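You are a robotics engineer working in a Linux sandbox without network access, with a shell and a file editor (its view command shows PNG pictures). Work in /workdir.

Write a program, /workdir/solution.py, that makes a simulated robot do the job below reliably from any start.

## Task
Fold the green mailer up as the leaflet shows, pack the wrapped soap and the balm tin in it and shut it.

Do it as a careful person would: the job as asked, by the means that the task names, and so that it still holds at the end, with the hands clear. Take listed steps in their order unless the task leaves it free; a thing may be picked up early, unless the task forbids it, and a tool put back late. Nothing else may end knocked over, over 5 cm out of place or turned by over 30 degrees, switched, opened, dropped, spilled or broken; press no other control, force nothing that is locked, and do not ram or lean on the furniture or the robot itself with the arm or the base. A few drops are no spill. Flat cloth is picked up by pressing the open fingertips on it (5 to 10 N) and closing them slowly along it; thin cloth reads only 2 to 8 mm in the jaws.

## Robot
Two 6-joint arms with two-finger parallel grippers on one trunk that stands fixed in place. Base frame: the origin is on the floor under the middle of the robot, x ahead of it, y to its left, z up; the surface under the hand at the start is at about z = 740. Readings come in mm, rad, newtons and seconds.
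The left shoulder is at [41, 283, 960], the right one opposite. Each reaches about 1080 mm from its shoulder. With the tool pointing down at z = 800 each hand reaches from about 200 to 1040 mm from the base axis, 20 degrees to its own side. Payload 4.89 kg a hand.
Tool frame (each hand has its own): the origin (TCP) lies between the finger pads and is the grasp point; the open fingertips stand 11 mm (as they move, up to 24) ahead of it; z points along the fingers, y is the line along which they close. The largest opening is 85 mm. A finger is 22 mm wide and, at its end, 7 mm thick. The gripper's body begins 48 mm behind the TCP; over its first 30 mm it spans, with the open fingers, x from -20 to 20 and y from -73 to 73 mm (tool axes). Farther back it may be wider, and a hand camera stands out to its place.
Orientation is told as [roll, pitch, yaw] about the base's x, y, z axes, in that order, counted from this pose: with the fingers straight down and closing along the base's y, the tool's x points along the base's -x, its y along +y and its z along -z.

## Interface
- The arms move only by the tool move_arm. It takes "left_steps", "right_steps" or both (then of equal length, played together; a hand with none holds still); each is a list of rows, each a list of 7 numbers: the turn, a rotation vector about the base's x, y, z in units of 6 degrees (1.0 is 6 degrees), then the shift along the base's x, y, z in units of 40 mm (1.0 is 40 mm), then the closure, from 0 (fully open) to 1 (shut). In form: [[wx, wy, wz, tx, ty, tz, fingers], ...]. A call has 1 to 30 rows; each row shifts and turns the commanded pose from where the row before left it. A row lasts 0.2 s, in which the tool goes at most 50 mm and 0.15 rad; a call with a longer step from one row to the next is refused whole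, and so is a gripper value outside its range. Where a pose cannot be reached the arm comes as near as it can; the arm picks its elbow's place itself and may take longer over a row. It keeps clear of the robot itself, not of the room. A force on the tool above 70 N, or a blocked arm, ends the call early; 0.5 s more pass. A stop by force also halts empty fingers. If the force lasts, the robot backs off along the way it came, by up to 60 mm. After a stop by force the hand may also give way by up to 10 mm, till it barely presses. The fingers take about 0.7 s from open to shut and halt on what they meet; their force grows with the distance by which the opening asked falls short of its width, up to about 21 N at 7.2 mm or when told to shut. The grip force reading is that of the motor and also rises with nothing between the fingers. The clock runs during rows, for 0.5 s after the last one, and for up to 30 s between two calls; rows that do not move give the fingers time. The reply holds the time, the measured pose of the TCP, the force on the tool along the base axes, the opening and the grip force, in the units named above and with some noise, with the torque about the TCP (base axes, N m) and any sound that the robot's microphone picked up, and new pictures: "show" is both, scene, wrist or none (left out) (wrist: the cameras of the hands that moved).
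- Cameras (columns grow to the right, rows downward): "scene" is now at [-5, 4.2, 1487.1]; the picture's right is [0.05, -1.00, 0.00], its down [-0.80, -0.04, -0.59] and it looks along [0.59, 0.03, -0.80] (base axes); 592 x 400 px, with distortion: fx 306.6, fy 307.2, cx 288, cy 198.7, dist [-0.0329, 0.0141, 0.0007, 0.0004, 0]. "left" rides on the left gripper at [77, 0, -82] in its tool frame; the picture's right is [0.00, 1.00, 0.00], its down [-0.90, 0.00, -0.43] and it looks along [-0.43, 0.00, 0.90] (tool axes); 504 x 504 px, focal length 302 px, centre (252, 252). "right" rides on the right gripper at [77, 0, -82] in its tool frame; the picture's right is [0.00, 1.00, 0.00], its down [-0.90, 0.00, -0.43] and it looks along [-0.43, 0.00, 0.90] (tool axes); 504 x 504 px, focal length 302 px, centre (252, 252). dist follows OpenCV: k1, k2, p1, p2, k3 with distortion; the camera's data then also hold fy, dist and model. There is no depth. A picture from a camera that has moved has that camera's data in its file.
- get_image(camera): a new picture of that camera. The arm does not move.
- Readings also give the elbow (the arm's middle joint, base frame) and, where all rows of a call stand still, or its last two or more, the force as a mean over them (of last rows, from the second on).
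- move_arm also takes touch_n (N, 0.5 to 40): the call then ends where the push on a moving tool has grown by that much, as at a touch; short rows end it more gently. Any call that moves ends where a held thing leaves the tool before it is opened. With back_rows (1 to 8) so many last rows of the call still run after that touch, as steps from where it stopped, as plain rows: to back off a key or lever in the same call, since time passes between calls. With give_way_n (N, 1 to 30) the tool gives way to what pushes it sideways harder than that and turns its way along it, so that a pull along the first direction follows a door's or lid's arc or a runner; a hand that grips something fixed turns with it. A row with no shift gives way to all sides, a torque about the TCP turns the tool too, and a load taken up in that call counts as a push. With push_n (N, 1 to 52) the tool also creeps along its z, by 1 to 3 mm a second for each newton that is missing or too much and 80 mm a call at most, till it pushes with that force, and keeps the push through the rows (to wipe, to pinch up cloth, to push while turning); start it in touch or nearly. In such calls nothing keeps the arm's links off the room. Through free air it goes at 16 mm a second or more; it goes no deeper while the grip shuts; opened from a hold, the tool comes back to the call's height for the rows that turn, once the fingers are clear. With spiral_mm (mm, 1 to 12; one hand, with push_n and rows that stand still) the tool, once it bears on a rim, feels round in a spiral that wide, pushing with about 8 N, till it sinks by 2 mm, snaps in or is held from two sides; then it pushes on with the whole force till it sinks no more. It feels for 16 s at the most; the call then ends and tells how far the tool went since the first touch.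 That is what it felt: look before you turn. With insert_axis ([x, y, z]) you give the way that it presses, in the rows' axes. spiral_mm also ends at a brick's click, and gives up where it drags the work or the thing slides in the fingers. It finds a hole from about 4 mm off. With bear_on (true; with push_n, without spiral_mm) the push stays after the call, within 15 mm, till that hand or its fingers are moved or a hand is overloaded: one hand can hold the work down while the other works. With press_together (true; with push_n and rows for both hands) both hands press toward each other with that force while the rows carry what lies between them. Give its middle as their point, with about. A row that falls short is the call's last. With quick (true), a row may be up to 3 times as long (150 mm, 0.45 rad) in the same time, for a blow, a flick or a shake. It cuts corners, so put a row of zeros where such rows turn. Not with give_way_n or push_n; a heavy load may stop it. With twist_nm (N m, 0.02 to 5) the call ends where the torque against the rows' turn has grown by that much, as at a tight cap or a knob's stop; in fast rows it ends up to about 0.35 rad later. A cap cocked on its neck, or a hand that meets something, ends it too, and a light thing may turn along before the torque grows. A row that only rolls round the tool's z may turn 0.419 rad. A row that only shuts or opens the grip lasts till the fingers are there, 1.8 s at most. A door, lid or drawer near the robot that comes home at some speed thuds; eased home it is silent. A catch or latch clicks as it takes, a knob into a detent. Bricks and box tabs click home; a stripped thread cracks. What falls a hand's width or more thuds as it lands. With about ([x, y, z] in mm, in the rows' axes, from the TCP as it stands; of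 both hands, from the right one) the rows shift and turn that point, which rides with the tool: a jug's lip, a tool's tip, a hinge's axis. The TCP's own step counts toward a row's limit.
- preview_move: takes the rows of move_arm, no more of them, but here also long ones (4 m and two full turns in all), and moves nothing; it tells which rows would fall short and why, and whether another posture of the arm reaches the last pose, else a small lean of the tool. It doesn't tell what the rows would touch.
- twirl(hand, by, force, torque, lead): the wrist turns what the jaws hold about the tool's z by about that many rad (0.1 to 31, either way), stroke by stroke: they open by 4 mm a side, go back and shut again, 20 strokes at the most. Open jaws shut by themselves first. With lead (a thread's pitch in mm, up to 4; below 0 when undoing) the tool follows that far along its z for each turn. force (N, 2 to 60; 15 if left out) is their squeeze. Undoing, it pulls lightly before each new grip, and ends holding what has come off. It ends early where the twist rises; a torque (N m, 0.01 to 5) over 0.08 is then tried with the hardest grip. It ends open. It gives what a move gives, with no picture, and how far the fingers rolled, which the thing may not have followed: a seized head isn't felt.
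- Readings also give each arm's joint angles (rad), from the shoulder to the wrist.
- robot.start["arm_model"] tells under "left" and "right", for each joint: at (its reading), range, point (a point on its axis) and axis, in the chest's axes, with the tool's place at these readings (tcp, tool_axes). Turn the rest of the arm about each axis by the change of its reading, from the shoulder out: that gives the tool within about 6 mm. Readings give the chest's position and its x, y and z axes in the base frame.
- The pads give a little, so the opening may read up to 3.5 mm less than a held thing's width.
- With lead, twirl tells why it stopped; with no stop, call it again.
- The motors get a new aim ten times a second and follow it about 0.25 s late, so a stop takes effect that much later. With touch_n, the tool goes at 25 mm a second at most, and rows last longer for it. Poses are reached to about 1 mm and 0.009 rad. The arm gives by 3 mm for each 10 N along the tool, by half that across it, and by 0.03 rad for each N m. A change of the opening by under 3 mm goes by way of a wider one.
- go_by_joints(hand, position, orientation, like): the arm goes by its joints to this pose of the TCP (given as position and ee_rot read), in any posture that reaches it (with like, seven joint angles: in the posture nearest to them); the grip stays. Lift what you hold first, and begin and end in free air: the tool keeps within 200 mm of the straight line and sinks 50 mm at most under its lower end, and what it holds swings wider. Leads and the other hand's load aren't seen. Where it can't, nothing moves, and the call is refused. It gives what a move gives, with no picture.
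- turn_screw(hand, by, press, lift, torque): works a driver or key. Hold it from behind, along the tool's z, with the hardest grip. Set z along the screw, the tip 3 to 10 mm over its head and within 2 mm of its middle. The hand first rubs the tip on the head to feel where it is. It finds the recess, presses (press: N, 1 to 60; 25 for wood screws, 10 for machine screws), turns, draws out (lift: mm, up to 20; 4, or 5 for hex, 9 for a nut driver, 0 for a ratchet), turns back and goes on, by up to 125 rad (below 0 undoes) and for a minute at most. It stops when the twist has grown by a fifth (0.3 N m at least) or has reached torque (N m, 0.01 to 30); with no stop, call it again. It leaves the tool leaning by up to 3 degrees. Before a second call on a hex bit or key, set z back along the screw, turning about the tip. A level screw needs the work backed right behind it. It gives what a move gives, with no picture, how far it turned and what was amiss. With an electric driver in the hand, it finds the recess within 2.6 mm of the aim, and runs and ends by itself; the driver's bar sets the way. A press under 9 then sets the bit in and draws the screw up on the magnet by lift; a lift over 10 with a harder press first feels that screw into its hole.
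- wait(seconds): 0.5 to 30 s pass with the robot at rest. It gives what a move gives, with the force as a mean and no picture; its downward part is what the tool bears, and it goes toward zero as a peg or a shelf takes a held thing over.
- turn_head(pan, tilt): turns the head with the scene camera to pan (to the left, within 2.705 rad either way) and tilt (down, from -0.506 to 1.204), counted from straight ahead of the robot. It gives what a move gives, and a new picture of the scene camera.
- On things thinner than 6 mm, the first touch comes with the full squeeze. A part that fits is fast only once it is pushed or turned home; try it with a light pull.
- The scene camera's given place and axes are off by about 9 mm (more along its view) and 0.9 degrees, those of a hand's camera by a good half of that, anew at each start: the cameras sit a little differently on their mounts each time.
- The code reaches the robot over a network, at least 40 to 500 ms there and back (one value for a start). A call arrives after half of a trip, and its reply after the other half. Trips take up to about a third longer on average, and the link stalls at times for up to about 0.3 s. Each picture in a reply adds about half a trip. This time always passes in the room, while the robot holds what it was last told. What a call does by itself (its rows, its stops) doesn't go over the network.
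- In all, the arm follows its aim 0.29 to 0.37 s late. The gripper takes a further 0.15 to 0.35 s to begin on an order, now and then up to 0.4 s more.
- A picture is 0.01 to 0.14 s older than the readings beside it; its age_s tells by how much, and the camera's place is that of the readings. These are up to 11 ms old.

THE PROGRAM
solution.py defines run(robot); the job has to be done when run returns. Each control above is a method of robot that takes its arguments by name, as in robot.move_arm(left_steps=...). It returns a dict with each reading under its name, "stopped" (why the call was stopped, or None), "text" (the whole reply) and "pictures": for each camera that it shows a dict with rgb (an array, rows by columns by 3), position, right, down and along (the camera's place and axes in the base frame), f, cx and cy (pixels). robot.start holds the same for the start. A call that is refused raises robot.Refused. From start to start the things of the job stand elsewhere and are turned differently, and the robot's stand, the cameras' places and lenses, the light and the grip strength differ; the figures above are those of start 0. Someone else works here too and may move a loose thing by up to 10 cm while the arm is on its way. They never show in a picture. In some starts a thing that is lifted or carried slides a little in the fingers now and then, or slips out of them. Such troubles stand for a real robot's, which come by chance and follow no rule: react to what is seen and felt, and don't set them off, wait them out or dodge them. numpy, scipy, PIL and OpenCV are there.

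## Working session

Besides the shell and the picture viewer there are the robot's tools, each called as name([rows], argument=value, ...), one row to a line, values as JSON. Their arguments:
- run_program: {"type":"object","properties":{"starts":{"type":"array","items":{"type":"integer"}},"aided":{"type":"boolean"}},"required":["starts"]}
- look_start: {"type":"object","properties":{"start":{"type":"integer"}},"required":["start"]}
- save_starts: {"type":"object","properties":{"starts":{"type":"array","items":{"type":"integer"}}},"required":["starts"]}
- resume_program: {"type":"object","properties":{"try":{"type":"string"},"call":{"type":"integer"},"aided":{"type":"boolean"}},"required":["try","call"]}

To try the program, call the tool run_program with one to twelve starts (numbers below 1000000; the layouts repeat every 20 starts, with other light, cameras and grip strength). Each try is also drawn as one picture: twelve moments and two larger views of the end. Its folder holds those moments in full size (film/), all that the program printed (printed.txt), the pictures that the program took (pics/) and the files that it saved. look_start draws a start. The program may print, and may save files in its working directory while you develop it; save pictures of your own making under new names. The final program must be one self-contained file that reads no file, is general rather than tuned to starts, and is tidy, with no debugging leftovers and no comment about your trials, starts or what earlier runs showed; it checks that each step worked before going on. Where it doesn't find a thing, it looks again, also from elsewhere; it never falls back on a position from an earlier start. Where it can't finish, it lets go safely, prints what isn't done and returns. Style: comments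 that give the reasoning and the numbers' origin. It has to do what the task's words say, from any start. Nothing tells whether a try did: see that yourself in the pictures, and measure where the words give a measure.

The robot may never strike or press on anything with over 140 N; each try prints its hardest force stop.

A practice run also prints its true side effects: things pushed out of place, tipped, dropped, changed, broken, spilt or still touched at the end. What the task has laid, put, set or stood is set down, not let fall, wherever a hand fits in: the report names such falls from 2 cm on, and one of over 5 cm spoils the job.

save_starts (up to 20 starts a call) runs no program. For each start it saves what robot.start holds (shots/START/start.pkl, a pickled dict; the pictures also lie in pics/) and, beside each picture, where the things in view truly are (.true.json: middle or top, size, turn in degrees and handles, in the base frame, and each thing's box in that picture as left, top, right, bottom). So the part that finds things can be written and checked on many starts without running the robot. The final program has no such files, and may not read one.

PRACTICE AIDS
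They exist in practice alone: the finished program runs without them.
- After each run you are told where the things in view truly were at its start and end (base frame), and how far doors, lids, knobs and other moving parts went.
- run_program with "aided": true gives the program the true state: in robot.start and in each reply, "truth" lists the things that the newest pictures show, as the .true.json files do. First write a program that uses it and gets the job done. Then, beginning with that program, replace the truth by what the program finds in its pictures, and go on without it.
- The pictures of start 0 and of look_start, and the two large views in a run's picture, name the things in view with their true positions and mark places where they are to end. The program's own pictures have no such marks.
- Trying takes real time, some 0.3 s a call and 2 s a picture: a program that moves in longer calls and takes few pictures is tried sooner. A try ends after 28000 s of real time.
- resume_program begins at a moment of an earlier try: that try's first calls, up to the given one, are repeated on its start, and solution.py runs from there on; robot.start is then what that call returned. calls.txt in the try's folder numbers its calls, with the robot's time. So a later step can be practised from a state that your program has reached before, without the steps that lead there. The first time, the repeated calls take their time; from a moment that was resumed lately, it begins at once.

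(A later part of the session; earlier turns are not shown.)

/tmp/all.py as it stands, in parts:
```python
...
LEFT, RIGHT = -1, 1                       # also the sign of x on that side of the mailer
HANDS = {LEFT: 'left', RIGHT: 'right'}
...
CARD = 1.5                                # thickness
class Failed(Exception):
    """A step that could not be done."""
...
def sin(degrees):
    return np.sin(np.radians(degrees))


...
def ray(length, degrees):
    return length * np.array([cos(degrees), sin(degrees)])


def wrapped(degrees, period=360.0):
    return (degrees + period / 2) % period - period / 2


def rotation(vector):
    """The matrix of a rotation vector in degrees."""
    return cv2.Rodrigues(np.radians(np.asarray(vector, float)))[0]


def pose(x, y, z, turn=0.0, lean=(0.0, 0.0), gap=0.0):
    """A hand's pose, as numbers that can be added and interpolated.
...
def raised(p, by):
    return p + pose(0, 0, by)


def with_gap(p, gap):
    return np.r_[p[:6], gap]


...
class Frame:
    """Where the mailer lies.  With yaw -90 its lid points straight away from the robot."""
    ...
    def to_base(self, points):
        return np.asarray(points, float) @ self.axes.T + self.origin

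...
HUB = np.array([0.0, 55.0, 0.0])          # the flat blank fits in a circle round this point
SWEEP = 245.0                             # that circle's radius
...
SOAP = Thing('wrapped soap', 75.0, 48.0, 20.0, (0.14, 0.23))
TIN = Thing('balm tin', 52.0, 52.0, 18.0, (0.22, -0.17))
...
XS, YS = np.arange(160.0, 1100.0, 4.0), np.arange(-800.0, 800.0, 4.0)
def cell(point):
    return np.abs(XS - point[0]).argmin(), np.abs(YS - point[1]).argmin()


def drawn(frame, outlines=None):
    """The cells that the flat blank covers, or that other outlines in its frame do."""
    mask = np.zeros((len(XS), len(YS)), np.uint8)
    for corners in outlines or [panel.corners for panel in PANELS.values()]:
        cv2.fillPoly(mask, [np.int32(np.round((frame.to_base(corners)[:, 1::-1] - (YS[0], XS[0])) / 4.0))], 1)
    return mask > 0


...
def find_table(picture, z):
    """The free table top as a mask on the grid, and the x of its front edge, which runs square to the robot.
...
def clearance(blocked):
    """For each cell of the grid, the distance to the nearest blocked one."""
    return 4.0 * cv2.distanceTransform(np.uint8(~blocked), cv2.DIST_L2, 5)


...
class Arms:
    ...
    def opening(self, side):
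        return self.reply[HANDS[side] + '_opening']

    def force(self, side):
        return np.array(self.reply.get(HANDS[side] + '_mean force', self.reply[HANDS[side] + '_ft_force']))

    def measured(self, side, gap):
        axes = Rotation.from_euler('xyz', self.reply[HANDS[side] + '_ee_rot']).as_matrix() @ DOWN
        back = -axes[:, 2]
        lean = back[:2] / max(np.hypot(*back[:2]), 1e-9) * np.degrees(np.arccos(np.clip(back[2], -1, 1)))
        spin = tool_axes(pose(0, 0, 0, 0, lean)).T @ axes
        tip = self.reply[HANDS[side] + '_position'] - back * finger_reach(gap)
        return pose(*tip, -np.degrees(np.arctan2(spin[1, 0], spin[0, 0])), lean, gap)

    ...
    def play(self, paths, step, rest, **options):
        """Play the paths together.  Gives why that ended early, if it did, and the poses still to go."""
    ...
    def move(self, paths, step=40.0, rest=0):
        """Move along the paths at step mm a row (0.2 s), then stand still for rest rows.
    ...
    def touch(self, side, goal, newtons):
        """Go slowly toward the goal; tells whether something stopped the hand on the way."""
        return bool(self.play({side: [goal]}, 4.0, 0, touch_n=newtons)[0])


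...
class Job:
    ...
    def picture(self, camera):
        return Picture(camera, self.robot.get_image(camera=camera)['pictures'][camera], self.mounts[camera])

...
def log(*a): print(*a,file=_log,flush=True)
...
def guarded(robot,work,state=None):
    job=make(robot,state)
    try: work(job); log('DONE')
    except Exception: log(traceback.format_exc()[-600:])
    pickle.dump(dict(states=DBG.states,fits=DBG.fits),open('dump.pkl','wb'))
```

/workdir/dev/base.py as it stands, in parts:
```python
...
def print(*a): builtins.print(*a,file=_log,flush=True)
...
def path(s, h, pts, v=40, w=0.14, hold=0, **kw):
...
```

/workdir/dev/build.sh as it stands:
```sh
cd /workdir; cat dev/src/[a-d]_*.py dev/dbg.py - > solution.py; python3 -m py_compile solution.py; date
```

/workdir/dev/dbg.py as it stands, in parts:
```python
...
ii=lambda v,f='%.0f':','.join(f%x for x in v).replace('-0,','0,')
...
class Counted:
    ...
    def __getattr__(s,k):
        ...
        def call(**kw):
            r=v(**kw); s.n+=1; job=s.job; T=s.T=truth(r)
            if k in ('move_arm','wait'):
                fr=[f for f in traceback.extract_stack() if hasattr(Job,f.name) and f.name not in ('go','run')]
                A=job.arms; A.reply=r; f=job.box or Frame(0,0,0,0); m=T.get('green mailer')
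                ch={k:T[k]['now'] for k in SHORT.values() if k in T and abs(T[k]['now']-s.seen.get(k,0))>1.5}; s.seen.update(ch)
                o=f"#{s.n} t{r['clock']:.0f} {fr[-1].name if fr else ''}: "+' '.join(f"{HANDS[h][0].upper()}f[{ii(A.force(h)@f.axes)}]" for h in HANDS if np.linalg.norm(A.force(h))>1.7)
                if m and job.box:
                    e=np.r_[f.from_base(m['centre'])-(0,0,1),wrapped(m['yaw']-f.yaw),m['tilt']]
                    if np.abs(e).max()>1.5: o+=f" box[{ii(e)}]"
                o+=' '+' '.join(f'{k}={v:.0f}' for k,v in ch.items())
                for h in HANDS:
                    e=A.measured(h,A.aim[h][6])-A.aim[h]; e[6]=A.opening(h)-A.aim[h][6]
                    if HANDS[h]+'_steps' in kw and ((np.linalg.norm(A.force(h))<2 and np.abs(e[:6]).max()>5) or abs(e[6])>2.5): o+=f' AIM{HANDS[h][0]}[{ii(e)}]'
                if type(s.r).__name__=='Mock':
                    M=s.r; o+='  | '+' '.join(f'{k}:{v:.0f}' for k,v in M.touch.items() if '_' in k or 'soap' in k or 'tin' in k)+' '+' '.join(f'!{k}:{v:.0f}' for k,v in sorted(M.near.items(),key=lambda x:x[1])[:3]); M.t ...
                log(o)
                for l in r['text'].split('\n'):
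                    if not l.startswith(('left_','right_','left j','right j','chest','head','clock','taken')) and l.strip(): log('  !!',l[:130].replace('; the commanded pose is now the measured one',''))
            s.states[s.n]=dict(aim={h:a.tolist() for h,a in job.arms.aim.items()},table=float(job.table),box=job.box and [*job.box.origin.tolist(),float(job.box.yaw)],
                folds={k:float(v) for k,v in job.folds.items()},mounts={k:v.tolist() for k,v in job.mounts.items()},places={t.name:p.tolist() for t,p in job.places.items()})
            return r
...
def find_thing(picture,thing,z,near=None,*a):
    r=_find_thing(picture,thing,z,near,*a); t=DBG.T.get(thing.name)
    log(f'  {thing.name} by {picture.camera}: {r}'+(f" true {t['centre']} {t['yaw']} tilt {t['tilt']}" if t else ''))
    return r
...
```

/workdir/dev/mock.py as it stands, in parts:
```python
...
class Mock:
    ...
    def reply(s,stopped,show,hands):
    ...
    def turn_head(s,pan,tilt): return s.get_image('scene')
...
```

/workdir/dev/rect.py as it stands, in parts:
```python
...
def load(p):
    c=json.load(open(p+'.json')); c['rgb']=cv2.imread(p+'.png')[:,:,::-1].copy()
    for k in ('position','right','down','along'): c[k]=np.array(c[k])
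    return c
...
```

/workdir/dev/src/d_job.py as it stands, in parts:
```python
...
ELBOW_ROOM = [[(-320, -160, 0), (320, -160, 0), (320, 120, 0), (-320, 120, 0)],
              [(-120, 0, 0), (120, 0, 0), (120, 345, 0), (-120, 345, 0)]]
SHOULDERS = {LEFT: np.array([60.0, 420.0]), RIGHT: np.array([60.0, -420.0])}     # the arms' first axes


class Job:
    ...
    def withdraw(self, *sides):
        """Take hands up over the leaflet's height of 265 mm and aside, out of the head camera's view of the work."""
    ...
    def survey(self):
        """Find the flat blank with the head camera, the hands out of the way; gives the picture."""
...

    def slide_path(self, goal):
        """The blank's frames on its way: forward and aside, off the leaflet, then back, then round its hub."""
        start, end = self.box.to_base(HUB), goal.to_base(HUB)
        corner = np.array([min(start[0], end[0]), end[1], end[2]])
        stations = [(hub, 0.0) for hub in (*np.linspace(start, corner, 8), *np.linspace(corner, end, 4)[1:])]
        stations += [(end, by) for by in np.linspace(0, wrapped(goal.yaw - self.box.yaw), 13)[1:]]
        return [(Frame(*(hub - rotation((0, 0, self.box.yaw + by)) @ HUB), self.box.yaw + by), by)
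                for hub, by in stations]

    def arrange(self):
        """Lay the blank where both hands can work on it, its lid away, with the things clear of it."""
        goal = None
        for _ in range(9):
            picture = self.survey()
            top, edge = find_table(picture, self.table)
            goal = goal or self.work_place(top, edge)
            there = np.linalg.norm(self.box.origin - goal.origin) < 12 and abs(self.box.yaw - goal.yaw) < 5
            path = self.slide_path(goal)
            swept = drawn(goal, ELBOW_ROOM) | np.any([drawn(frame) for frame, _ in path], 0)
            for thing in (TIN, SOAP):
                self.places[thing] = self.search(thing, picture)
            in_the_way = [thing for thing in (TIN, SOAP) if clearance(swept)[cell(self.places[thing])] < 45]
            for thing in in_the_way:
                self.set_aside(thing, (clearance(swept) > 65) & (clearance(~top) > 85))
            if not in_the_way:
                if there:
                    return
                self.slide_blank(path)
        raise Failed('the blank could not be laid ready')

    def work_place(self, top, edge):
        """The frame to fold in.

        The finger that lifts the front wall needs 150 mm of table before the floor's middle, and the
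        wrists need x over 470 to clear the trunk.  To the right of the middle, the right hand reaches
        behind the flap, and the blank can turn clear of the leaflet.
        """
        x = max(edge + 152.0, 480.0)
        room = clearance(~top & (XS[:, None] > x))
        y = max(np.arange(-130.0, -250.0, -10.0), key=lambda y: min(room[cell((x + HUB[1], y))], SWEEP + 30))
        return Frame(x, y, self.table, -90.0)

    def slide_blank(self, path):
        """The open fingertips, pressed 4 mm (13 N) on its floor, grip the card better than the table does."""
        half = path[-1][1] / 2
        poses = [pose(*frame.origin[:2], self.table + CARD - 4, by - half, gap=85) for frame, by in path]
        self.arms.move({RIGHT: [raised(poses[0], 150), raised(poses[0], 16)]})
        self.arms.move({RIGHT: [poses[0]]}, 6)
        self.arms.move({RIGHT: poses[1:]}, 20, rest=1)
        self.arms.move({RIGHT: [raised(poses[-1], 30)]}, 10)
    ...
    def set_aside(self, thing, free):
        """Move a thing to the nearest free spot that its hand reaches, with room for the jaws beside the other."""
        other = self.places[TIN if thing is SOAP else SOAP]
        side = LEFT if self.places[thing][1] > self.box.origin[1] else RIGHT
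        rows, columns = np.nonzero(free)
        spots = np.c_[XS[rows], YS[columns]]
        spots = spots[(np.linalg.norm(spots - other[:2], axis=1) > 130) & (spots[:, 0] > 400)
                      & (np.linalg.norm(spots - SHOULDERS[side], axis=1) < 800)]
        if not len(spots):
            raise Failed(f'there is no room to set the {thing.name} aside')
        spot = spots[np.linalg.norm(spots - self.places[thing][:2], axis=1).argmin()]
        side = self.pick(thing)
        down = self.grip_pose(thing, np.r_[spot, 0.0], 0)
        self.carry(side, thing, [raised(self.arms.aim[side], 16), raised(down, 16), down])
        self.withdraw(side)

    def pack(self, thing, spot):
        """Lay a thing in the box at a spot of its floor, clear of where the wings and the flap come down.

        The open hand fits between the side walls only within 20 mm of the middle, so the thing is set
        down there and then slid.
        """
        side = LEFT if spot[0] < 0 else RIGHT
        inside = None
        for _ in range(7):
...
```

```bash
cd /workdir; grep -h "table 7" runs/023_start*/log.txt; grep -h -B1 -A1 "stopped in row" runs/023_start6/log.txt | head -20; grep -rh "row's lin" runs/*/printed.txt runs/*/calls.txt runs/*/log.txt | awk '{print length($0), $0}' | sort -n | tail -1; python3 - <<'EOF'
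import json,glob
for s in range(20):
    f=glob.glob(f'shots/{s}/**/*scene*.true.json',recursive=True)
    T=json.load(open(f[0])); T=T if isinstance(T,list) else T.get('things',T)
    print(s,[(t['name'][-10:],t.get('size')) for t in T if t['name'] in('green mailer','wrapped soap','balm tin','green mailer lid')])
EOF
grep -v ': *$' runs/023_start6/log.txt | cut -c1-150 | sed -n 14,60p
```

```text
  FIT1 n=1048 moved[5.2,-0.0;-0.2] err[-1.1,-0.0,0.1]  table 740.3 scene[-1.8,-1.6,-0.7,-0.0,-0.2,0.2] left[1.9,-1.3,0.8,-0.2,-0.1,-0.1] right[1.0,-1.5,-1.0,0.9,0.4,-0.0] 1.7s
  FIT1 n=1131 moved[6.5,-6.1;0.9] err[1.4,1.1,0.8]  table 740.3 scene[1.0,3.8,-14.1,-0.0,0.3,-0.7] left[2.3,-2.5,-8.6,0.2,0.0,0.1] right[3.9,2.2,-13.5,-0.0,0.1,0.5] 2.0s
  FIT1 n=1149 moved[0.5,7.6;0.2] err[0.4,0.7,0.2]  table 740.2 scene[-0.4,-0.8,2.7,0.3,-0.0,-0.1] left[4.1,-0.9,-2.1,-0.0,0.1,0.3] right[-2.7,-6.0,8.7,0.5,0.1,-0.2] 1.7s
  FIT1 n=1140 moved[-4.5,6.9;0.2] err[-0.5,0.2,0.1]  table 740.4 scene[-2.9,0.5,0.3,0.4,0.0,-0.2] left[-1.7,0.0,1.5,-0.1,0.1,0.3] right[-2.1,-1.6,-5.4,0.0,0.5,-0.2] 2.1s
#18 t39 feel_table:  box[1,8,0,0,0]  AIMr[-1,0,14,0,0,0,0]
  !! stopped in row 5 (right hand): the force on the tool changed by as much as was asked; the commanded pose now lies on the row's lin
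#19 t41 feel_table:  box[1,8,0,0,0] 
--
#29 t62 carry:   AIMr[1,-1,2,0,0,0,9]
  !! stopped in row 4 (right hand): the force on the tool changed by as much as was asked; the commanded pose now lies on the row's lin
#30 t63 carry:  
--
#38 t79 carry:   AIMl[0,0,1,0,0,0,9]
  !! stopped in row 4 (left hand): the force on the tool changed by as much as was asked; the commanded pose now lies on the row's line
#39 t81 carry:  
170 STOPPED stopped in row 12 (right hand): the force on the tool changed by as much as was asked; the commanded pose now lies on the row's line, as far along as the tool got
0 [('een mailer', [181.0, 112.0, 2.0]), ('apped soap', [75.0, 48.0, 20.0]), ('balm tin', [52.0, 52.0, 18.0])]
1 [('een mailer', [181.0, 112.0, 2.0]), ('apped soap', [75.0, 48.0, 20.0]), ('balm tin', [52.0, 52.0, 18.0])]
2 [('een mailer', [181.0, 112.0, 2.0]), ('apped soap', [75.0, 48.0, 20.0]), ('balm tin', [52.0, 52.0, 18.0]), ('mailer lid', None)]
3 [('een mailer', [181.0, 112.0, 2.0]), ('apped soap', [75.0, 48.0, 20.0]), ('balm tin', [52.0, 52.0, 18.0]), ('mailer lid', None)]
4 [('een mailer', [181.0, 112.0, 2.0]), ('apped soap', [75.0, 48.0, 20.0]), ('balm tin', [52.0, 52.0, 18.0]), ('mailer lid', None)]
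5 [('een mailer', [181.0, 112.0, 2.0]), ('apped soap', [75.0, 48.0, 20.0]), ('balm tin', [52.0, 52.0, 18.0]), ('mailer lid', None)]
6 [('een mailer', [181.0, 112.0, 2.0]), ('apped soap', [75.0, 48.0, 20.0]), ('balm tin', [52.0, 52.0, 18.0]), ('mailer lid', None)]
7 [('een mailer', [181.0, 112.0, 2.0]), ('apped soap', [75.0, 48.0, 20.0]), ('balm tin', [52.0, 52.0, 18.0])]
8 [('een mailer', [181.0, 112.0, 2.0]), ('apped soap', [75.0, 48.0, 20.0]), ('balm tin', [52.0, 52.0, 18.0]), ('mailer lid', None)]
9 [('een mailer', [181.0, 112.0, 2.0]), ('apped soap', [75.0, 48.0, 20.0]), ('balm tin', [52.0, 52.0, 18.0]), ('mailer lid', None)]
10 [('een mailer', [181.0, 112.0, 2.0]), ('apped soap', [75.0, 48.0, 20.0]), ('balm tin', [52.0, 52.0, 18.0]), ('mailer lid', None)]
11 [('een mailer', [181.0, 112.0, 2.0]), ('apped soap', [75.0, 48.0, 20.0]), ('balm tin', [52.0, 52.0, 18.0])]
12 [('een mailer', [181.0, 112.0, 2.0]), ('apped soap', [75.0, 48.0, 20.0]), ('balm tin', [52.0, 52.0, 18.0])]
13 [('een mailer', [181.0, 112.0, 2.0]), ('apped soap', [75.0, 48.0, 20.0]), ('balm tin', [52.0, 52.0, 18.0]), ('mailer lid', None)]
14 [('een mailer', [181.0, 112.0, 2.0]), ('apped soap', [75.0, 48.0, 20.0]), ('balm tin', [52.0, 52.0, 18.0]), ('mailer lid', None)]
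15 [('een mailer', [181.0, 112.0, 2.0]), ('apped soap', [75.0, 48.0, 20.0]), ('balm tin', [52.0, 52.0, 18.0]), ('mailer lid', None)]
16 [('een mailer', [181.0, 112.0, 2.0]), ('apped soap', [75.0, 48.0, 20.0]), ('balm tin', [52.0, 52.0, 18.0]), ('mailer lid', None)]
17 [('een mailer', [181.0, 112.0, 2.0]), ('apped soap', [75.0, 48.0, 20.0]), ('balm tin', [52.0, 52.0, 18.0])]
18 [('een mailer', [181.0, 112.0, 2.0]), ('apped soap', [75.0, 48.0, 20.0]), ('balm tin', [52.0, 52.0, 18.0]), ('mailer lid', None)]
19 [('een mailer', [181.0, 112.0, 2.0]), ('apped soap', [75.0, 48.0, 20.0]), ('balm tin', [52.0, 52.0, 18.0]), ('mailer lid', None)]
#20 t46 withdraw:  box[1,8,0,0,0] 
  FIT2 n=203 moved[-1.5,-0.8;-1.2] err[0.5,0.6,0.2]  0.1s
  balm tin by scene: [ 428. -358.    0.] true [432.0, -361.0, 749.0] -90.0 tilt 0
  wrapped soap by scene: [430.5 236.5  37. ] true [431.0, 236.0, 750.0] -143.0 tilt 0
  balm tin by right: [ 430.5 -360.     0. ] true [432.0, -361.0, 749.0] -90.0 tilt 0
#27 t57 pick: Rf[-1,0,2]  AIMr[-1,0,0,0,0,0,9]
#28 t60 carry:   AIMr[0,0,0,0,0,0,9]
#29 t62 carry:   AIMr[1,-1,2,0,0,0,9]
  !! stopped in row 4 (right hand): the force on the tool changed by as much as was asked; the commanded pose now lies on the row's lin
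  wrapped soap by left: [430. 236.  37.] true [431.0, 236.0, 750.0] -143.0 tilt 0
#36 t75 pick:   AIMl[0,0,0,0,0,0,9]
#37 t77 carry:   AIMl[0,0,1,0,0,0,9]
#38 t79 carry:   AIMl[0,0,1,0,0,0,9]
  !! stopped in row 4 (left hand): the force on the tool changed by as much as was asked; the commanded pose now lies on the row's line
  FIT3 n=203 moved[-1.3,-0.8;-1.3] err[0.5,0.7,0.3]  0.1s
  balm tin by scene: [ 425.  -512.5    0. ] true [430.0, -517.0, 749.0] -89.0 tilt 0
  wrapped soap by scene: [432.5 260.  180. ] true [433.0, 260.0, 750.0] -180.0 tilt 0
#45 t93 slide_blank: Rf[0,-2,10] 
#46 t98 slide_blank: Rf[3,2,10] box[59,-32,0,3,0] 
#47 t100 slide_blank:  box[58,-33,0,3,0] 
#48 t103 withdraw:  box[58,-33,0,3,0] 
  FIT4 n=202 moved[-1.3,-0.8;-1.0] err[1.1,0.0,0.0]  0.1s
  balm tin by scene: [ 425.  -512.5    0. ] true [430.0, -517.0, 749.0] -89.0 tilt 0
  wrapped soap by scene: [432.5 260.  180. ] true [433.0, 260.0, 750.0] -180.0 tilt 0
#52 t110 slide_blank: Rf[0,-3,8] 
#53 t116 slide_blank: Rf[2,0,8] box[28,-16,0,1,0] 
#54 t117 slide_blank:  box[28,-17,0,0,0] 
#55 t121 withdraw:  box[28,-17,0,0,0] 
  FIT5 n=207 moved[-1.0,-0.3;-0.7] err[0.7,0.2,-0.3]  0.1s
  balm tin by scene: [ 425.  -512.5    0. ] true [430.0, -517.0, 749.0] -89.0 tilt 0
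  wrapped soap by scene: [432.5 260.  180. ] true [433.0, 260.0, 750.0] -180.0 tilt 0
#59 t128 slide_blank: Rf[1,-2,10] 
#60 t133 slide_blank: Rf[3,-1,8] box[9,-5,0,0,0] 
#61 t135 slide_blank:  box[9,-5,0,-1,0] 
#62 t138 withdraw:  box[9,-5,0,-1,0] 
  FIT6 n=205 moved[0.9,-0.3;1.2] err[0.8,0.9,-0.2]  0.1s
  balm tin by scene: [ 425.  -512.5    0. ] true [430.0, -517.0, 749.0] -89.0 tilt 0
  wrapped soap by scene: [432.5 260.  180. ] true [433.0, 260.0, 750.0] -180.0 tilt 0
#66 t145 slide_blank: Rf[1,-1,6] 
#67 t151 slide_blank: Rf[1,0,5] box[4,-1,0,-1,0] 
#68 t152 slide_blank:  box[4,-1,0,-1,0] 
#69 t156 withdraw:  box[4,-1,0,-1,0] 
  FIT7 n=204 moved[-0.4,-0.2;-0.0] err[1.1,0.9,0.0]  0.1s
  balm tin by scene: [ 425.  -512.5    0. ] true [430.0, -517.0, 749.0] -89.0 tilt 0
  wrapped soap by scene: [432.5 260.  180. ] true [433.0, 260.0, 750.0] -180.0 tilt 0
#73 t162 slide_blank: Rf[0,0,5] 
#74 t168 slide_blank: Rf[2,0,7] box[2,1,0,-1,0] 
```

```bash
cd /workdir; tail -30 /tmp/m1.txt | cut -c1-220; ls /tmp/m?.txt
```

```text
#41 t73 lift_edge: Lf[-1,0,33] Rf[0,8,5]   | l_pad-base:10 r_pad-table:5 r_pad-T:4 
#42 t75 lift_edge: Lf[-1,-1,33] Rf[1,6,10] T=64  | l_pad-base:10 r_pad-T:5 
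#43 t76 lift_edge: Lf[-1,-1,33] T=30  | l_pad-base:10 
#44 t80 look: Lf[-1,-1,33]   | l_pad-base:10 
  FIT6 n=275 moved[-0.7,0.9;0.0] err[0.5,-0.8,0.2] F=22 T=30 0.2s
#47 t82 loosen_ends:    | l_pad-base:10 
#48 t83 press:    |  
#49 t85 press: Lf[-3,0,33]   | l_pad-lo:9 
#50 t86 look: Lf[-7,0,33]   | l_pad-lo:9 
  FIT7 n=289 moved[0.1,0.1;0.0] err[0.5,-0.8,0.2] F=22 T=30 0.2s
#53 t88 fold_back: Lf[-7,0,33]   | l_pad-lo:9 
#54 t90 pull_up_back: Lf[-4,0,33]   | l_pad-lo:9 
#55 t93 pull_up_back: Lf[-2,0,33] T=84  | l_pad-lo:9 r_pad-T:5 
#56 t96 pull_up_back: Lf[0,1,32] Rf[-3,-9,0] T=89  | r_pad-T:14 l_pad-lo:10 
#57 t101 pull_up_back: Lf[0,1,33] Rf[1,0,3] B=109 L=4 T=20  | r_pad-T:16 l_pad-lo:10 
#58 t104 pull_up_back: Lf[-1,0,33] Rf[1,2,3] B=63 L=-0 T=34  | r_pad-T:16 l_pad-lo:10 
#59 t105 pull_up_back: Lf[0,0,33] B=51 T=50  | l_pad-lo:9 
#60 t107 pull_up_back: Lf[-4,0,34] B=48 T=48  | l_pad-lo:10 
#61 t108 crease_back: Lf[-3,0,33]   | l_pad-lo:10 
#62 t113 crease_back: Lf[-1,0,33] Rf[3,-1,5] box[0,-2,0,0,0] F=16 B=87 L=126 T=-40 lw=-4  | l_pad-lo:10 r_fol-L:15 r_link-T:0 r_fol-T:2 r_pad-L:4 l_pad-lw:1 
#63 t118 crease_back: Lf[-1,0,32] Rf[1,-2,49] box[0,-2,0,0,0] F=18 T=-46 lw=-6  | r_pad-L:22 l_pad-lw:3 l_pad-lo:10 
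#64 t121 crease_back: Lf[-1,0,33] box[0,-2,0,0,0] F=24 B=62 L=82 T=-22 lw=0  | l_pad-lo:9 
#65 t123 look: Lf[-1,0,34] box[0,-2,0,0,0]   | l_pad-lo:10 
  FIT8 n=258 moved[0.5,-1.1;-0.3] err[-0.1,-0.6,0.2] F=24 T=30(-22) lbe=-20(-0) rbe=-21(-0) B=109(62) 0.3s
#68 t129 fold_front: Lf[-1,0,33]   | l_pad-lo:10 
#69 t135 fold_front: Lf[-2,0,32] Rf[2,2,6] box[-1,2,0,1,0] F=159 lfe=-33 rfe=-33  | l_pad-lo:10 r_pad-F:6 
#70 t138 fold_front: Lf[-1,0,34] box[-1,2,0,1,0] F=92 lfe=-15 rfe=-15  | l_pad-lo:10 r_pad-F:0 
#71 t139 look: Lf[-1,0,34] box[-1,2,0,1,0]   | l_pad-lo:10 
  FIT9 n=263 moved[-0.7,2.1;0.9] err[0.0,0.2,0.3] F=85(92) T=31(-22) lbe=-19(-0) rbe=-20(-0) B=109(62) lfe=-12 rfe=-12 0.4s
real 61 s
/tmp/m1.txt
/tmp/m2.txt
```

```bash
cd /workdir; sed -n 43,46p runs/023_start0/calls.txt | cut -c1-400; sed -n 87p runs/023_start0/calls.txt | cut -c1-400
sh dev/build.sh <<'EOF'
def work(job):
    A=job.arms; job.table=740.3
    def sync(tag):
        job.picture('scene'); m=DBG.T['green mailer']; new=Frame(*m['centre'][:2],job.table,m['yaw'])
        if job.box: log('==',tag,'moved',new.origin[:2]-job.box.origin[:2],round(wrapped(new.yaw-job.box.yaw),1),'F',A.force(RIGHT),A.force(LEFT),'M',A.reply['right_moment'],'lag',(A.measured(RIGHT,A.aim[RIGHT][6])-A.aim[RIGHT])[:6],A.opening(RIGHT))
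        job.box=new
    sync('')
    for gap,lean,depth in ((85,(0,0),8),(0,(0,0),5),(0,(-20,0),1.5),(0,(0,-20),2.5)):
        p=pose(*job.box.origin[:2],job.table+CARD-depth,0,lean,gap)
        A.move({RIGHT:[raised(p,20)]},rest=1); A.move({RIGHT:[p]},6,rest=2); sync(f'press {gap} {lean}')
        A.move({RIGHT:[p+pose(0,-60,0)]},8); sync('slow -60')
        A.move({RIGHT:[p]},20); sync('fast +60')
        if gap:
            A.move({RIGHT:[p+pose(0,0,0,30)]},20); sync('turn 30')
        A.move({RIGHT:[raised(A.aim[RIGHT],25)]},rest=2); sync('up')
    hub=job.box.to_base(HUB)
    def two(a,side,z): 
        d=ray(1,a-90*side); return pose(*(hub[:2]+125*d),job.table+CARD+z,a+90*side,15*d)
    A.move({s:[two(30,s,60),two(30,s,20)] for s in HANDS},rest=1)
    A.move({s:[two(30,s,-2)] for s in HANDS},6,rest=1); sync('two')
    A.move({s:[two(a,s,-2) for a in range(25,-31,-5)] for s in HANDS},20); sync('two turn -60')
    A.move({s:[two(-30,s,30)] for s in HANDS},rest=2); sync('up')
def run(robot): guarded(robot, work)
EOF
```

```text
43 92.7 s move_arm
44 94.1 s move_arm
45 101.0 s move_arm
46 102.8 s move_arm
87 199.4 s move_arm
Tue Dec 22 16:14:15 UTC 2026
```

run_program(starts=[6], aided=true)

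```text
start 6: the program ran to its end; ended at 57 s after 46 calls; force stops 0; side effects: none; picture: runs/024_start6/film.png
truly, at the start (base frame, mm): green mailer middle [522.0, -26.0, 741.0], turned -82.0 degrees; wrapped soap middle [431.0, 236.0, 750.0], turned -143.0 degrees; green mailer inside top [526.0, -26.0, 742.0], turned -82.0 degrees; balm tin middle [432.0, -361.0, 749.0], turned -90.0 degrees; green mailer left back ear middle [591.0, 98.0, 741.0], turned to 0.0 degrees (shut 90.0, open 0.0); green mailer left wall top middle [500.0, 130.0, 741.0], turned to 0.0 degrees (shut 90.0, open 0.0); green mailer left outer wall middle [505.0, 96.0, 741.0], turned to -0.0 degrees (shut 90.0, open 0.0); green mailer left inner wall middle [495.0, 163.0, 741.0], turned to 0.0 degrees (shut 90.0, open 0.0); green mailer left lid wing middle [681.0, 104.0, 741.0], turned to 0.0 degrees (shut 90.0, open 0.0); green mailer back wall middle [609.0, -14.0, 741.0], turned to -0.0 degrees (shut 90.0, open 0.0); green mailer left front ear middle [420.0, 74.0, 741.0], turned to -0.0 degrees (shut 90.0, open 0.0); green mailer lid middle [695.0, -2.0, 741.0], turned to -0.0 degrees (shut 90.0, open 0.0); green mailer right inner wall middle [548.0, -215.0, 741.0], turned to 0.0 degrees (shut 90.0, open 0.0); green mailer right wall top middle [544.0, -182.0, 741.0], turned to 0.0 degrees (shut 90.0, open 0.0); green mailer tuck flap middle [778.0, 10.0, 741.0], turned to -0.0 degrees (shut 90.0, open 0.0); green mailer front wall middle [435.0, -38.0, 741.0], turned to 0.0 degrees (shut 90.0, open 0.0)
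truly, at the end (base frame, mm): green mailer middle [566.0, -3.0, 741.0], turned -126.0 degrees; wrapped soap middle [431.0, 236.0, 750.0], turned -143.0 degrees; green mailer inside top [569.0, -6.0, 742.0], turned -126.0 degrees; balm tin middle [432.0, -361.0, 749.0], turned -90.0 degrees; green mailer left outer wall middle [638.0, 96.0, 741.0], turned to -0.0 degrees (shut 90.0, open 0.0); green mailer right back ear middle [570.0, -146.0, 741.0], turned to -0.0 degrees (shut 90.0, open 0.0); green mailer left wall top middle [658.0, 124.0, 741.0], turned to 0.4 degrees (shut 90.0, open 0.0); green mailer right outer wall middle [494.0, -103.0, 741.0], turned to -0.0 degrees (shut 90.0, open 0.0); green mailer left back ear middle [702.0, 38.0, 741.0], turned to 0.4 degrees (shut 90.0, open 0.0); green mailer right wall top middle [474.0, -131.0, 741.0], turned to 0.3 degrees (shut 90.0, open 0.0); green mailer left inner wall middle [678.0, 152.0, 741.0], turned to 0.1 degrees (shut 90.0, open 0.0); green mailer right inner wall middle [454.0, -159.0, 741.0], turned to -0.0 degrees (shut 90.0, open 0.0); green mailer left front ear middle [562.0, 139.0, 741.0], turned to 0.5 degrees (shut 90.0, open 0.0); green mailer right lid wing middle [646.0, -193.0, 741.0], turned to 0.3 degrees (shut 90.0, open 0.0); green mailer back wall middle [637.0, -55.0, 741.0], turned to 0.0 degrees (shut 90.0, open 0.0); green mailer right front ear middle [430.0, -45.0, 741.0], turned to 0.6 degrees (shut 90.0, open 0.0)
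truly, parts that move: green mailer left back ear turns from 90 (shut) to 0 (open) degrees: 0 at the start, 0 to 0.5 on the way, 0.4 at the end; green mailer left wall top turns from 90 (shut) to 0 (open) degrees: 0 at the start, -0.1 to 0.7 on the way, 0.4 at the end; green mailer left outer wall turns from 90 (shut) to 0 (open) degrees: -0 at the start, -0 to 0.3 on the way, -0 at the end; green mailer left inner wall turns from 90 (shut) to 0 (open) degrees: 0 at the start, -0.2 to 0.1 on the way, 0.1 at the end; green mailer left lid wing turns from 90 (shut) to 0 (open) degrees: 0 at the start, 0 to 0 on the way, 0 at the end; green mailer back wall turns from 90 (shut) to 0 (open) degrees: -0 at the start, -0 to 0.1 on the way, 0 at the end; green mailer left front ear turns from 90 (shut) to 0 (open) degrees: -0 at the start, -0 to 0.5 on the way, 0.5 at the end; green mailer lid turns from 90 (shut) to 0 (open) degrees: -0 at the start, -0 to 0.1 on the way, 0.1 at the end
```

```bash
cd /workdir; grep -v '^#' runs/024_start6/log.txt | cut -c1-200
```

```text
== press 85 (0, 0) moved [0. 0.] 0.0 F [-3.  -0.4 16.6] [ 0.2 -0.   0. ] M [-0.02, 0.04, 0.02] lag [-0.2 -0.2  7.6  0.  -0.1 -0.1] 85.4
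== slow -60 moved [  2. -39.] 2.0 F [ 0.7  4.6 11.9] [ 0.1 -0.1 -0.1] M [0.39, -0.02, -0.01] lag [ 1.2  2.6  6.7  0.  -0.2 -1. ] 86.8
== fast +60 moved [ 3. 31.] -2.0 F [-0.5 -5.1 16. ] [-0.6 -0.1  1.3] M [-0.47, 0.01, -0.02] lag [ 1.5 -2.4  7.  -0.  -0.2  1. ] 86.8
== turn 30 moved [1. 1.] 1.0 F [ 0.1  0.6 13.5] [0.4 0.  0.3] M [-0.01, 0.01, -0.36] lag [ 1.4  0.4  5.4 -0.8 -0.3 -0.1] 88.3
== up moved [-1.  0.] 0.0 F [ 0.  -0.1  0.2] [0.3 0.4 0.1] M [-0.02, -0.02, -0.01] lag [ 1.2 -0.7  0.6  0.   0.1  0.1] 85.6
== press 0 (0, 0) moved [0. 0.] 0.0 F [-1.8 -0.9  9.1] [ 0.1 -0.  -0.1] M [-0.05, 0.07, 0.01] lag [ 0.4 -0.6  4.8 -0.1 -0.  -0.1] 0.2
== slow -60 moved [  2. -34.] 2.0 F [-1.   3.7 11.2] [-0.1  0.2 -0.6] M [0.08, 0.02, 0.03] lag [ 0.3  0.9  4.8 -0.1 -0.1 -0.4] 0.2
== fast +60 moved [ 4. 30.] -2.0 F [ 0.4 -4.  10.9] [0.3 0.4 0.2] M [-0.07, 0.01, 0.01] lag [ 0.  -1.8  5.  -0.1 -0.1  0.2] 0.2
== up moved [0. 1.] 0.0 F [0.4 0.1 0.3] [-0.2  0.1 -0.2] M [-0.02, 0.0, 0.0] lag [-0.3 -0.5  0.2 -0.1 -0.  -0. ] 0.2
== press 0 (-20, 0) moved [0. 0.] 0.0 F [-1.6 -1.9 10.5] [ 0.  -0.2  0.1] M [-0.03, 0.04, 0.0] lag [ 0.8 -0.6  4.9 -0.  -0.1 -0. ] 0.2
== slow -60 moved [  3. -38.] 2.0 F [-1.   4.4 10.8] [0.1 0.  0.1] M [0.11, 0.05, -0.01] lag [ 0.2  1.5  4.9  0.  -0.1 -0.4] 0.2
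== fast +60 moved [ 5. 39.] -2.0 F [-1.6 -1.7 10. ] [0.1 1.1 0. ] M [-0.07, 0.08, -0.04] lag [ 0.2 -0.3  5.1 -0.  -0.1  0.1] 0.2
== up moved [0. 0.] 0.0 F [-0.3  0.2  0.2] [ 0.   0.  -0.4] M [0.01, 0.02, 0.03] lag [-0.8  0.2  0.3 -0.   0.  -0. ] 0.2
== press 0 (0, -20) moved [0. 0.] 0.0 F [-1.4 -0.8  7. ] [ 0.2 -0.1 -0.5] M [0.01, 0.05, 0.0] lag [ 0.5 -0.   3.1 -0.2 -0.2  0.1] 0.2
== slow -60 moved [  0. -36.] 1.0 F [-0.7  1.2  6.6] [-0.2  0.2  0.5] M [0.06, 0.02, 0.02] lag [ 0.   0.6  3.4 -0.1 -0.  -0.5] 0.2
== fast +60 moved [ 5. 34.] -1.0 F [ 1.2 -2.5  6.7] [-0.4  0.3 -1. ] M [-0.02, -0.03, 0.01] lag [ 0.6 -1.7  3.1 -0.2  0.1  0.1] 0.2
== up moved [-1.  0.] 0.0 F [-0.3 -0.2  0.5] [ 0.1 -0.1  0.2] M [0.0, 0.0, 0.01] lag [-0.  -0.8 -0.2 -0.2  0.  -0.1] 0.2
== two moved [0. 0.] 0.0 F [-2.8  0.7 10.1] [-1.7  1.5 10. ] M [-0.06, 0.02, 0.01] lag [-0.6 -1.1  4.6 -0.1 -0.1  0.1] 0.2
== two turn -60 moved [21. 33.] -44.0 F [ 3.1 -1.6  8.1] [-4.1  4.7 11.3] M [-0.09, -0.07, 0.01] lag [ 1.  -2.   4.5  0.1 -0.4  0.2] 0.2
== up moved [0. 1.] -1.0 F [-0.3  0.3  0.1] [-0.2  0.1  0.3] M [0.02, 0.0, 0.03] lag [-0.8 -0.3  0.2  0.1  0.  -0. ] 0.2
DONE
```

```bash
cd /workdir
python3 - <<'EOF'
import re
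p='dev/src/d_job.py'; s=open(p).read()
a=s.index('    def slide_path'); b=s.index('    def pack(')
new='''    def arrange(self):
        """Lay the blank where both hands can work on it, its lid away, with the things clear of it."""
        goal = None
        for _ in range(16):
            picture = self.survey()
            top, edge = find_table(picture, self.table)
            goal = goal or self.work_place(top, edge)
            hub = self.box.to_base(HUB)[:2]
            shift, turn = goal.to_base(HUB)[:2] - hub, wrapped(goal.yaw - self.box.yaw)
            room = clearance(self.swept(goal, shift, turn))
            self.places = {thing: self.search(thing, picture) for thing in (TIN, SOAP)}
            in_the_way = [thing for thing, place in self.places.items() if room[cell(place)] < 45]
            if in_the_way:
                for thing in in_the_way:
                    self.set_aside(thing, (room > 75) & (clearance(~top) > 85))
            elif np.linalg.norm(shift / (15.0, 25.0)) > (2 if abs(turn) > 20 else 1):
                if abs(shift[1]) > 60:                       # first aside, off the leaflet, and only then back
                    shift[0] = min(shift[0], 0.0)
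                stroke = shift * min(1 / TAKEN_ALONG, 280.0 / np.linalg.norm(shift))
                self.rub({LEFT if hub[1] > 0 else RIGHT: [hub - 0.2 * stroke, hub + 0.8 * stroke]})
            elif abs(turn) > 7:
                half = np.clip(turn / TAKEN_ALONG / 2, -50, 50)
                self.rub({side: [hub + ray(112, a - 90 * side) for a in np.linspace(-half, half, 9)] for side in HANDS})
            else:
                return
        raise Failed('the blank could not be laid ready')

    def work_place(self, top, edge):
        """The frame to fold in.

        The finger that lifts the front wall needs 145 mm of table before the floor's middle, and the
        wrists need x over 480 to clear the trunk.  To the right of the middle, the right hand reaches
        behind the flap, and the blank can turn clear of the leaflet.
        """
        x = max(edge + 160.0, 500.0)
        room = clearance(~top & (XS[:, None] > x))
        y = max(np.arange(-130.0, -250.0, -10.0), key=lambda y: min(room[cell((x + HUB[1], y))], SWEEP + 30))
        return Frame(x, y, self.table, -90.0)

    def swept(self, goal, shift, turn):
        """The cells that the blank passes over as it is shifted and then turned, and those that the hands need."""
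        frames = [Frame(*self.box.origin[:2] + shift * part, 0, self.box.yaw) for part in np.linspace(0, 1, 8)]
        frames += [Frame(*goal.to_base(HUB) - rotation((0, 0, yaw)) @ HUB, yaw)
                   for yaw in self.box.yaw + np.linspace(0, turn, 13)]
        return drawn(goal, ELBOW_ROOM) | np.any([drawn(frame) for frame in frames], 0)

    def rub(self, strokes):
        """Draw shut fingertips along lists of x, y on the flat blank, aimed 5 mm too deep (10 N)."""
        paths = {side: [pose(x, y, self.table + CARD - 5) for x, y in points] for side, points in strokes.items()}
        self.arms.move({side: [raised(path[0], 180), raised(path[0], 18)] for side, path in paths.items()})
        self.arms.move({side: path[:1] for side, path in paths.items()}, 6)
        self.arms.move(paths, 25)
        self.arms.move({side: [raised(path[-1], 20)] for side, path in paths.items()}, 10)

    # ------------------------------------------------------------ the soap and the tin

    def search(self, thing, picture=None):
        """Find a thing anywhere on the table with the head camera, looking round if need be."""
        place = find_thing(picture, thing, self.table) if picture else None
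        for pan in (0.45, -0.55, -0.08):
            if place is not None:
                return place
            self.withdraw(LEFT, RIGHT)
            self.robot.turn_head(pan=pan, tilt=0.95)
            place = find_thing(self.picture('scene'), thing, self.table)
            self.robot.turn_head(pan=-0.08, tilt=0.95)
        if place is None:
            raise Failed(f'the {thing.name} was not found')
        return place

    def hand_for(self, thing):
        return LEFT if self.places[thing][1] > self.box.origin[1] else RIGHT

    def grip_pose(self, place, lean):
        """The open jaws across a thing's width, the wrist leaning toward the camera's side."""
        turn = wrapped(place[2], 180.0)
        return pose(*place[:2] + ray(lean / 10, turn), self.table + 3 + 11 * sin(lean), turn, ray(-lean, turn), 85)

    def holds(self, side, thing):
        return thing.width - 6 < self.arms.opening(side) < thing.width + 4

    def pick(self, thing, lean):
        """Grip a thing on the table, by a last look from close by; gives the hand that has it."""
        for _ in range(7):
            place, side = self.places[thing], self.hand_for(thing)
            if lean and place[0] < 440:                      # so near, a leaning wrist would meet the trunk
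                self.put(thing, (490, place[1]))
                continue
            above = raised(self.grip_pose(place, lean), 90)
            self.arms.move({side: [raised(above, 60), above]}, rest=2)
            seen = find_thing(self.picture(HANDS[side]), thing, self.table, place)
            self.places[thing] = self.search(thing) if seen is None else seen
            if seen is None or np.linalg.norm(seen[:2] - place[:2]) > 30:
                continue
            grip = self.grip_pose(seen, lean)
            self.arms.move({side: [raised(grip, 60), raised(grip, 26)]}, 25)
            if not self.arms.touch(side, grip, 8.0):
                self.arms.move({side: [with_gap(grip, thing.width - 9)]}, rest=3)
                if self.holds(side, thing):
                    return side
            self.arms.move({side: [with_gap(raised(self.arms.aim[side], 3), 85)]}, rest=2)
            self.arms.move({side: [raised(grip, 90)]})
        raise Failed(f'the {thing.name} could not be gripped')

    def carry(self, side, thing, poses):
        """Carry a thing through the poses, feel it down at the last and let go; tells whether it got there."""
        poses = [with_gap(p, thing.width - 9) for p in poses]
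        why = self.arms.play({side: [*poses[:-1], raised(poses[-1], 14)]}, 25.0, 0)[0]
        kept = self.holds(side, thing)
        if why and kept and 'left the tool' not in why:
            raise Failed('a move was cut short: ' + why)
        if kept:
            self.arms.touch(side, raised(poses[-1], -1.5), 4.0)
        self.arms.move({side: [with_gap(raised(self.arms.aim[side], 1), thing.width + 8)]}, rest=2)
        return kept

    def put(self, thing, spot):
        """Move a thing to another spot of the table."""
        side = self.pick(thing, 0)
        self.places[thing] = np.r_[spot, 0.0]
        down = self.grip_pose(self.places[thing], 0)
        self.carry(side, thing, [raised(self.arms.aim[side], 16), raised(down, 16), down])
        self.withdraw(side)

    def set_aside(self, thing, free):
        """Put a thing on the nearest free spot that its hand reaches, with room for the jaws beside the other."""
        other = self.places[TIN if thing is SOAP else SOAP]
        rows, columns = np.nonzero(free)
        spots = np.c_[XS[rows], YS[columns]]
        spots = spots[(np.linalg.norm(spots - other[:2], axis=1) > 130) & (spots[:, 0] > 450)
                      & (np.linalg.norm(spots - SHOULDERS[self.hand_for(thing)], axis=1) < 800)]
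        if not len(spots):
            raise Failed(f'there is no room to set the {thing.name} aside')
        self.put(thing, spots[np.linalg.norm(spots - self.places[thing][:2], axis=1).argmin()])

'''
s=s[:a]+new+s[b:]
s=s.replace("side = self.pick(thing)\n                x =","side = self.pick(thing, 20)\n                x =")
s=s.replace("# the arms' first axes\n","# the arms' first axes\nTAKEN_ALONG = 0.7        # fingertips slip on card: the flat blank follows them by about this share of their way\n")
open(p,'w').write(s)
p='dev/dbg.py'; s=open(p).read()
s=s.replace("""                if type(s.r).__name__=='Mock':""","""                    elif HANDS[h]+'_steps' in kw and fr and fr[-1].name in ('look','withdraw') and np.abs(e[:3]).max()>1: o+=f' lag{HANDS[h][0]}[{ii(e[:3],"%.1f")}]'
                if type(s.r).__name__=='Mock':""")
open(p,'w').write(s)
EOF
tail -12 /tmp/m2.txt | cut -c1-200; cat dev/vt.py; python3 - <<'EOF'
import json,glob
for s in range(20):
    f=glob.glob(f'/workdir/shots/{s}/**/*scene*.true.json',recursive=True)
    T=json.load(open(f[0])); T=T if isinstance(T,list) else T.get('things',T)
    print(s,[(t['name'][-6:],t.get('centre')[:2],t.get('yaw')) for t in T if t['name'] in('green mailer','wrapped soap','balm tin','leaflet')])
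EOF
```

```text
  File "/tmp/all.py", line 828, in hold_floor
    self.press(side, touch)
    ~~~~~~~~~~^^^^^^^^^^^^^
  File "/tmp/all.py", line 821, in press
    self.go(side, [raised(touch, -depth)], 8)
    ~~~~~~~^^^^^^^^^^^^^^^^^^^^^^^^^^^^^^^^^^
  File "/tmp/all.py", line 565, in go
    self.arms.move({side: [self.box.pose_to_base(mirrored(p, side)) for p in poses]}, step, rest)
    ~~~~~~~~~~~~~~^^^^^^^^^^^^^^^^^^^^^^^^^^^^^^^^^^^^^^^^^^^^^^^^^^^^^^^^^^^^^^^^^^^^^^^^^^^^^^^
  File "/tmp/all.py", line 529, in move
    raise Failed('a move was cut short: ' + why)
Failed: a move was cut short: force
import sys,os,json,pickle,time
os.chdir('/workdir')
exec(open('dev/src/a_geometry.py').read()+open('dev/src/b_vision.py').read())
np.set_printoptions(precision=1,suppress=True,linewidth=200)
def loadp(p,mount=None):
    c=json.load(open(p+'.json')); c['rgb']=cv2.imread(p+'.png')[:,:,::-1].copy()
    return Picture(p.split('_')[-1],c,np.zeros(6) if mount is None else mount)
def things(s): return {t['name']:t for t in json.load(open(f'shots/{s}/pics/000_scene.true.json'))['things']}
def overlay(p,frame,folds,flip=True):
    im=np.clip(255*(p.data['rgb']/255.)**0.7,0,255).astype(np.uint8)[:,:,::-1].copy(); pl=placed(frame,folds)
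    for n,(a,t) in pl.items(): cv2.polylines(im,[np.int32(p.project(PANELS[n].corners@a.T+t)*8)],True,(255,200,200),1,cv2.LINE_AA,3)
    for q in match_edges(p,pl,3)[1]: cv2.circle(im,tuple(np.int32(q+.5)),1,(0,0,255),-1)
    return im[::-1,::-1].copy() if flip and p.camera!='scene' else im
0 [('mailer', [616.0, -50.0], 74.0), ('d soap', [428.0, 369.0], 40.0), ('lm tin', [525.0, -326.0], 74.0), ('eaflet', [871.0, 409.0], -79.0)]
1 [('mailer', [446.0, -177.0], 35.0), ('d soap', [516.0, 253.0], -177.0), ('lm tin', [519.0, -487.0], -77.0), ('eaflet', [839.0, 250.0], -85.0)]
2 [('mailer', [620.0, 14.0], 142.0), ('d soap', [702.0, 352.0], -64.0), ('lm tin', [821.0, -192.0], 92.0)]
3 [('mailer', [631.0, -170.0], -35.0), ('d soap', [486.0, 57.0], 161.0), ('lm tin', [626.0, -440.0], 42.0)]
4 [('mailer', [504.0, -154.0], -23.0), ('d soap', [422.0, 154.0], 59.0), ('lm tin', [337.0, -281.0], -16.0)]
5 [('mailer', [637.0, 135.0], 177.0), ('d soap', [677.0, 443.0], -173.0), ('lm tin', [627.0, -234.0], 80.0)]
6 [('mailer', [522.0, -26.0], -82.0), ('d soap', [431.0, 236.0], -143.0), ('lm tin', [432.0, -361.0], -90.0)]
7 [('mailer', [653.0, 157.0], -131.0), ('d soap', [598.0, 389.0], 39.0), ('lm tin', [569.0, -237.0], -54.0)]
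8 [('mailer', [636.0, 109.0], -151.0), ('d soap', [526.0, 391.0], 51.0), ('lm tin', [625.0, -194.0], 120.0), ('eaflet', [934.0, 493.0], -83.0)]
9 [('mailer', [588.0, 13.0], -106.0), ('d soap', [618.0, 370.0], -75.0), ('lm tin', [582.0, -242.0], 21.0)]
10 [('mailer', [473.0, -90.0], -75.0), ('d soap', [512.0, 346.0], 94.0), ('lm tin', [527.0, -399.0], -146.0), ('eaflet', [805.0, 392.0], -92.0)]
11 [('mailer', [556.0, -95.0], -80.0), ('d soap', [473.0, 327.0], 81.0), ('lm tin', [388.0, -345.0], 124.0)]
12 [('mailer', [688.0, 77.0], -105.0), ('d soap', [688.0, 414.0], 155.0), ('lm tin', [762.0, -152.0], -16.0)]
13 [('mailer', [527.0, 81.0], -168.0), ('d soap', [525.0, 337.0], -128.0), ('lm tin', [529.0, -277.0], -46.0), ('eaflet', [825.0, 404.0], -94.0)]
14 [('mailer', [584.0, -52.0], 23.0), ('d soap', [499.0, 351.0], 61.0), ('lm tin', [753.0, -229.0], -87.0), ('eaflet', [859.0, 355.0], -75.0)]
15 [('mailer', [572.0, 152.0], 171.0), ('d soap', [540.0, 345.0], 174.0), ('lm tin', [516.0, -283.0], 145.0), ('eaflet', [883.0, 413.0], -93.0)]
16 [('mailer', [563.0, 19.0], 157.0), ('d soap', [469.0, 270.0], -118.0), ('lm tin', [709.0, -375.0], -162.0)]
17 [('mailer', [533.0, 85.0], -104.0), ('d soap', [609.0, 376.0], 128.0), ('lm tin', [676.0, -230.0], 102.0)]
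18 [('mailer', [517.0, -81.0], 18.0), ('d soap', [597.0, 311.0], -71.0), ('lm tin', [462.0, -315.0], -75.0), ('eaflet', [846.0, 260.0], -103.0)]
19 [('mailer', [441.0, -97.0], -127.0), ('d soap', [487.0, 280.0], -167.0), ('lm tin', [375.0, -429.0], 52.0), ('eaflet', [790.0, 312.0], -74.0)]
```

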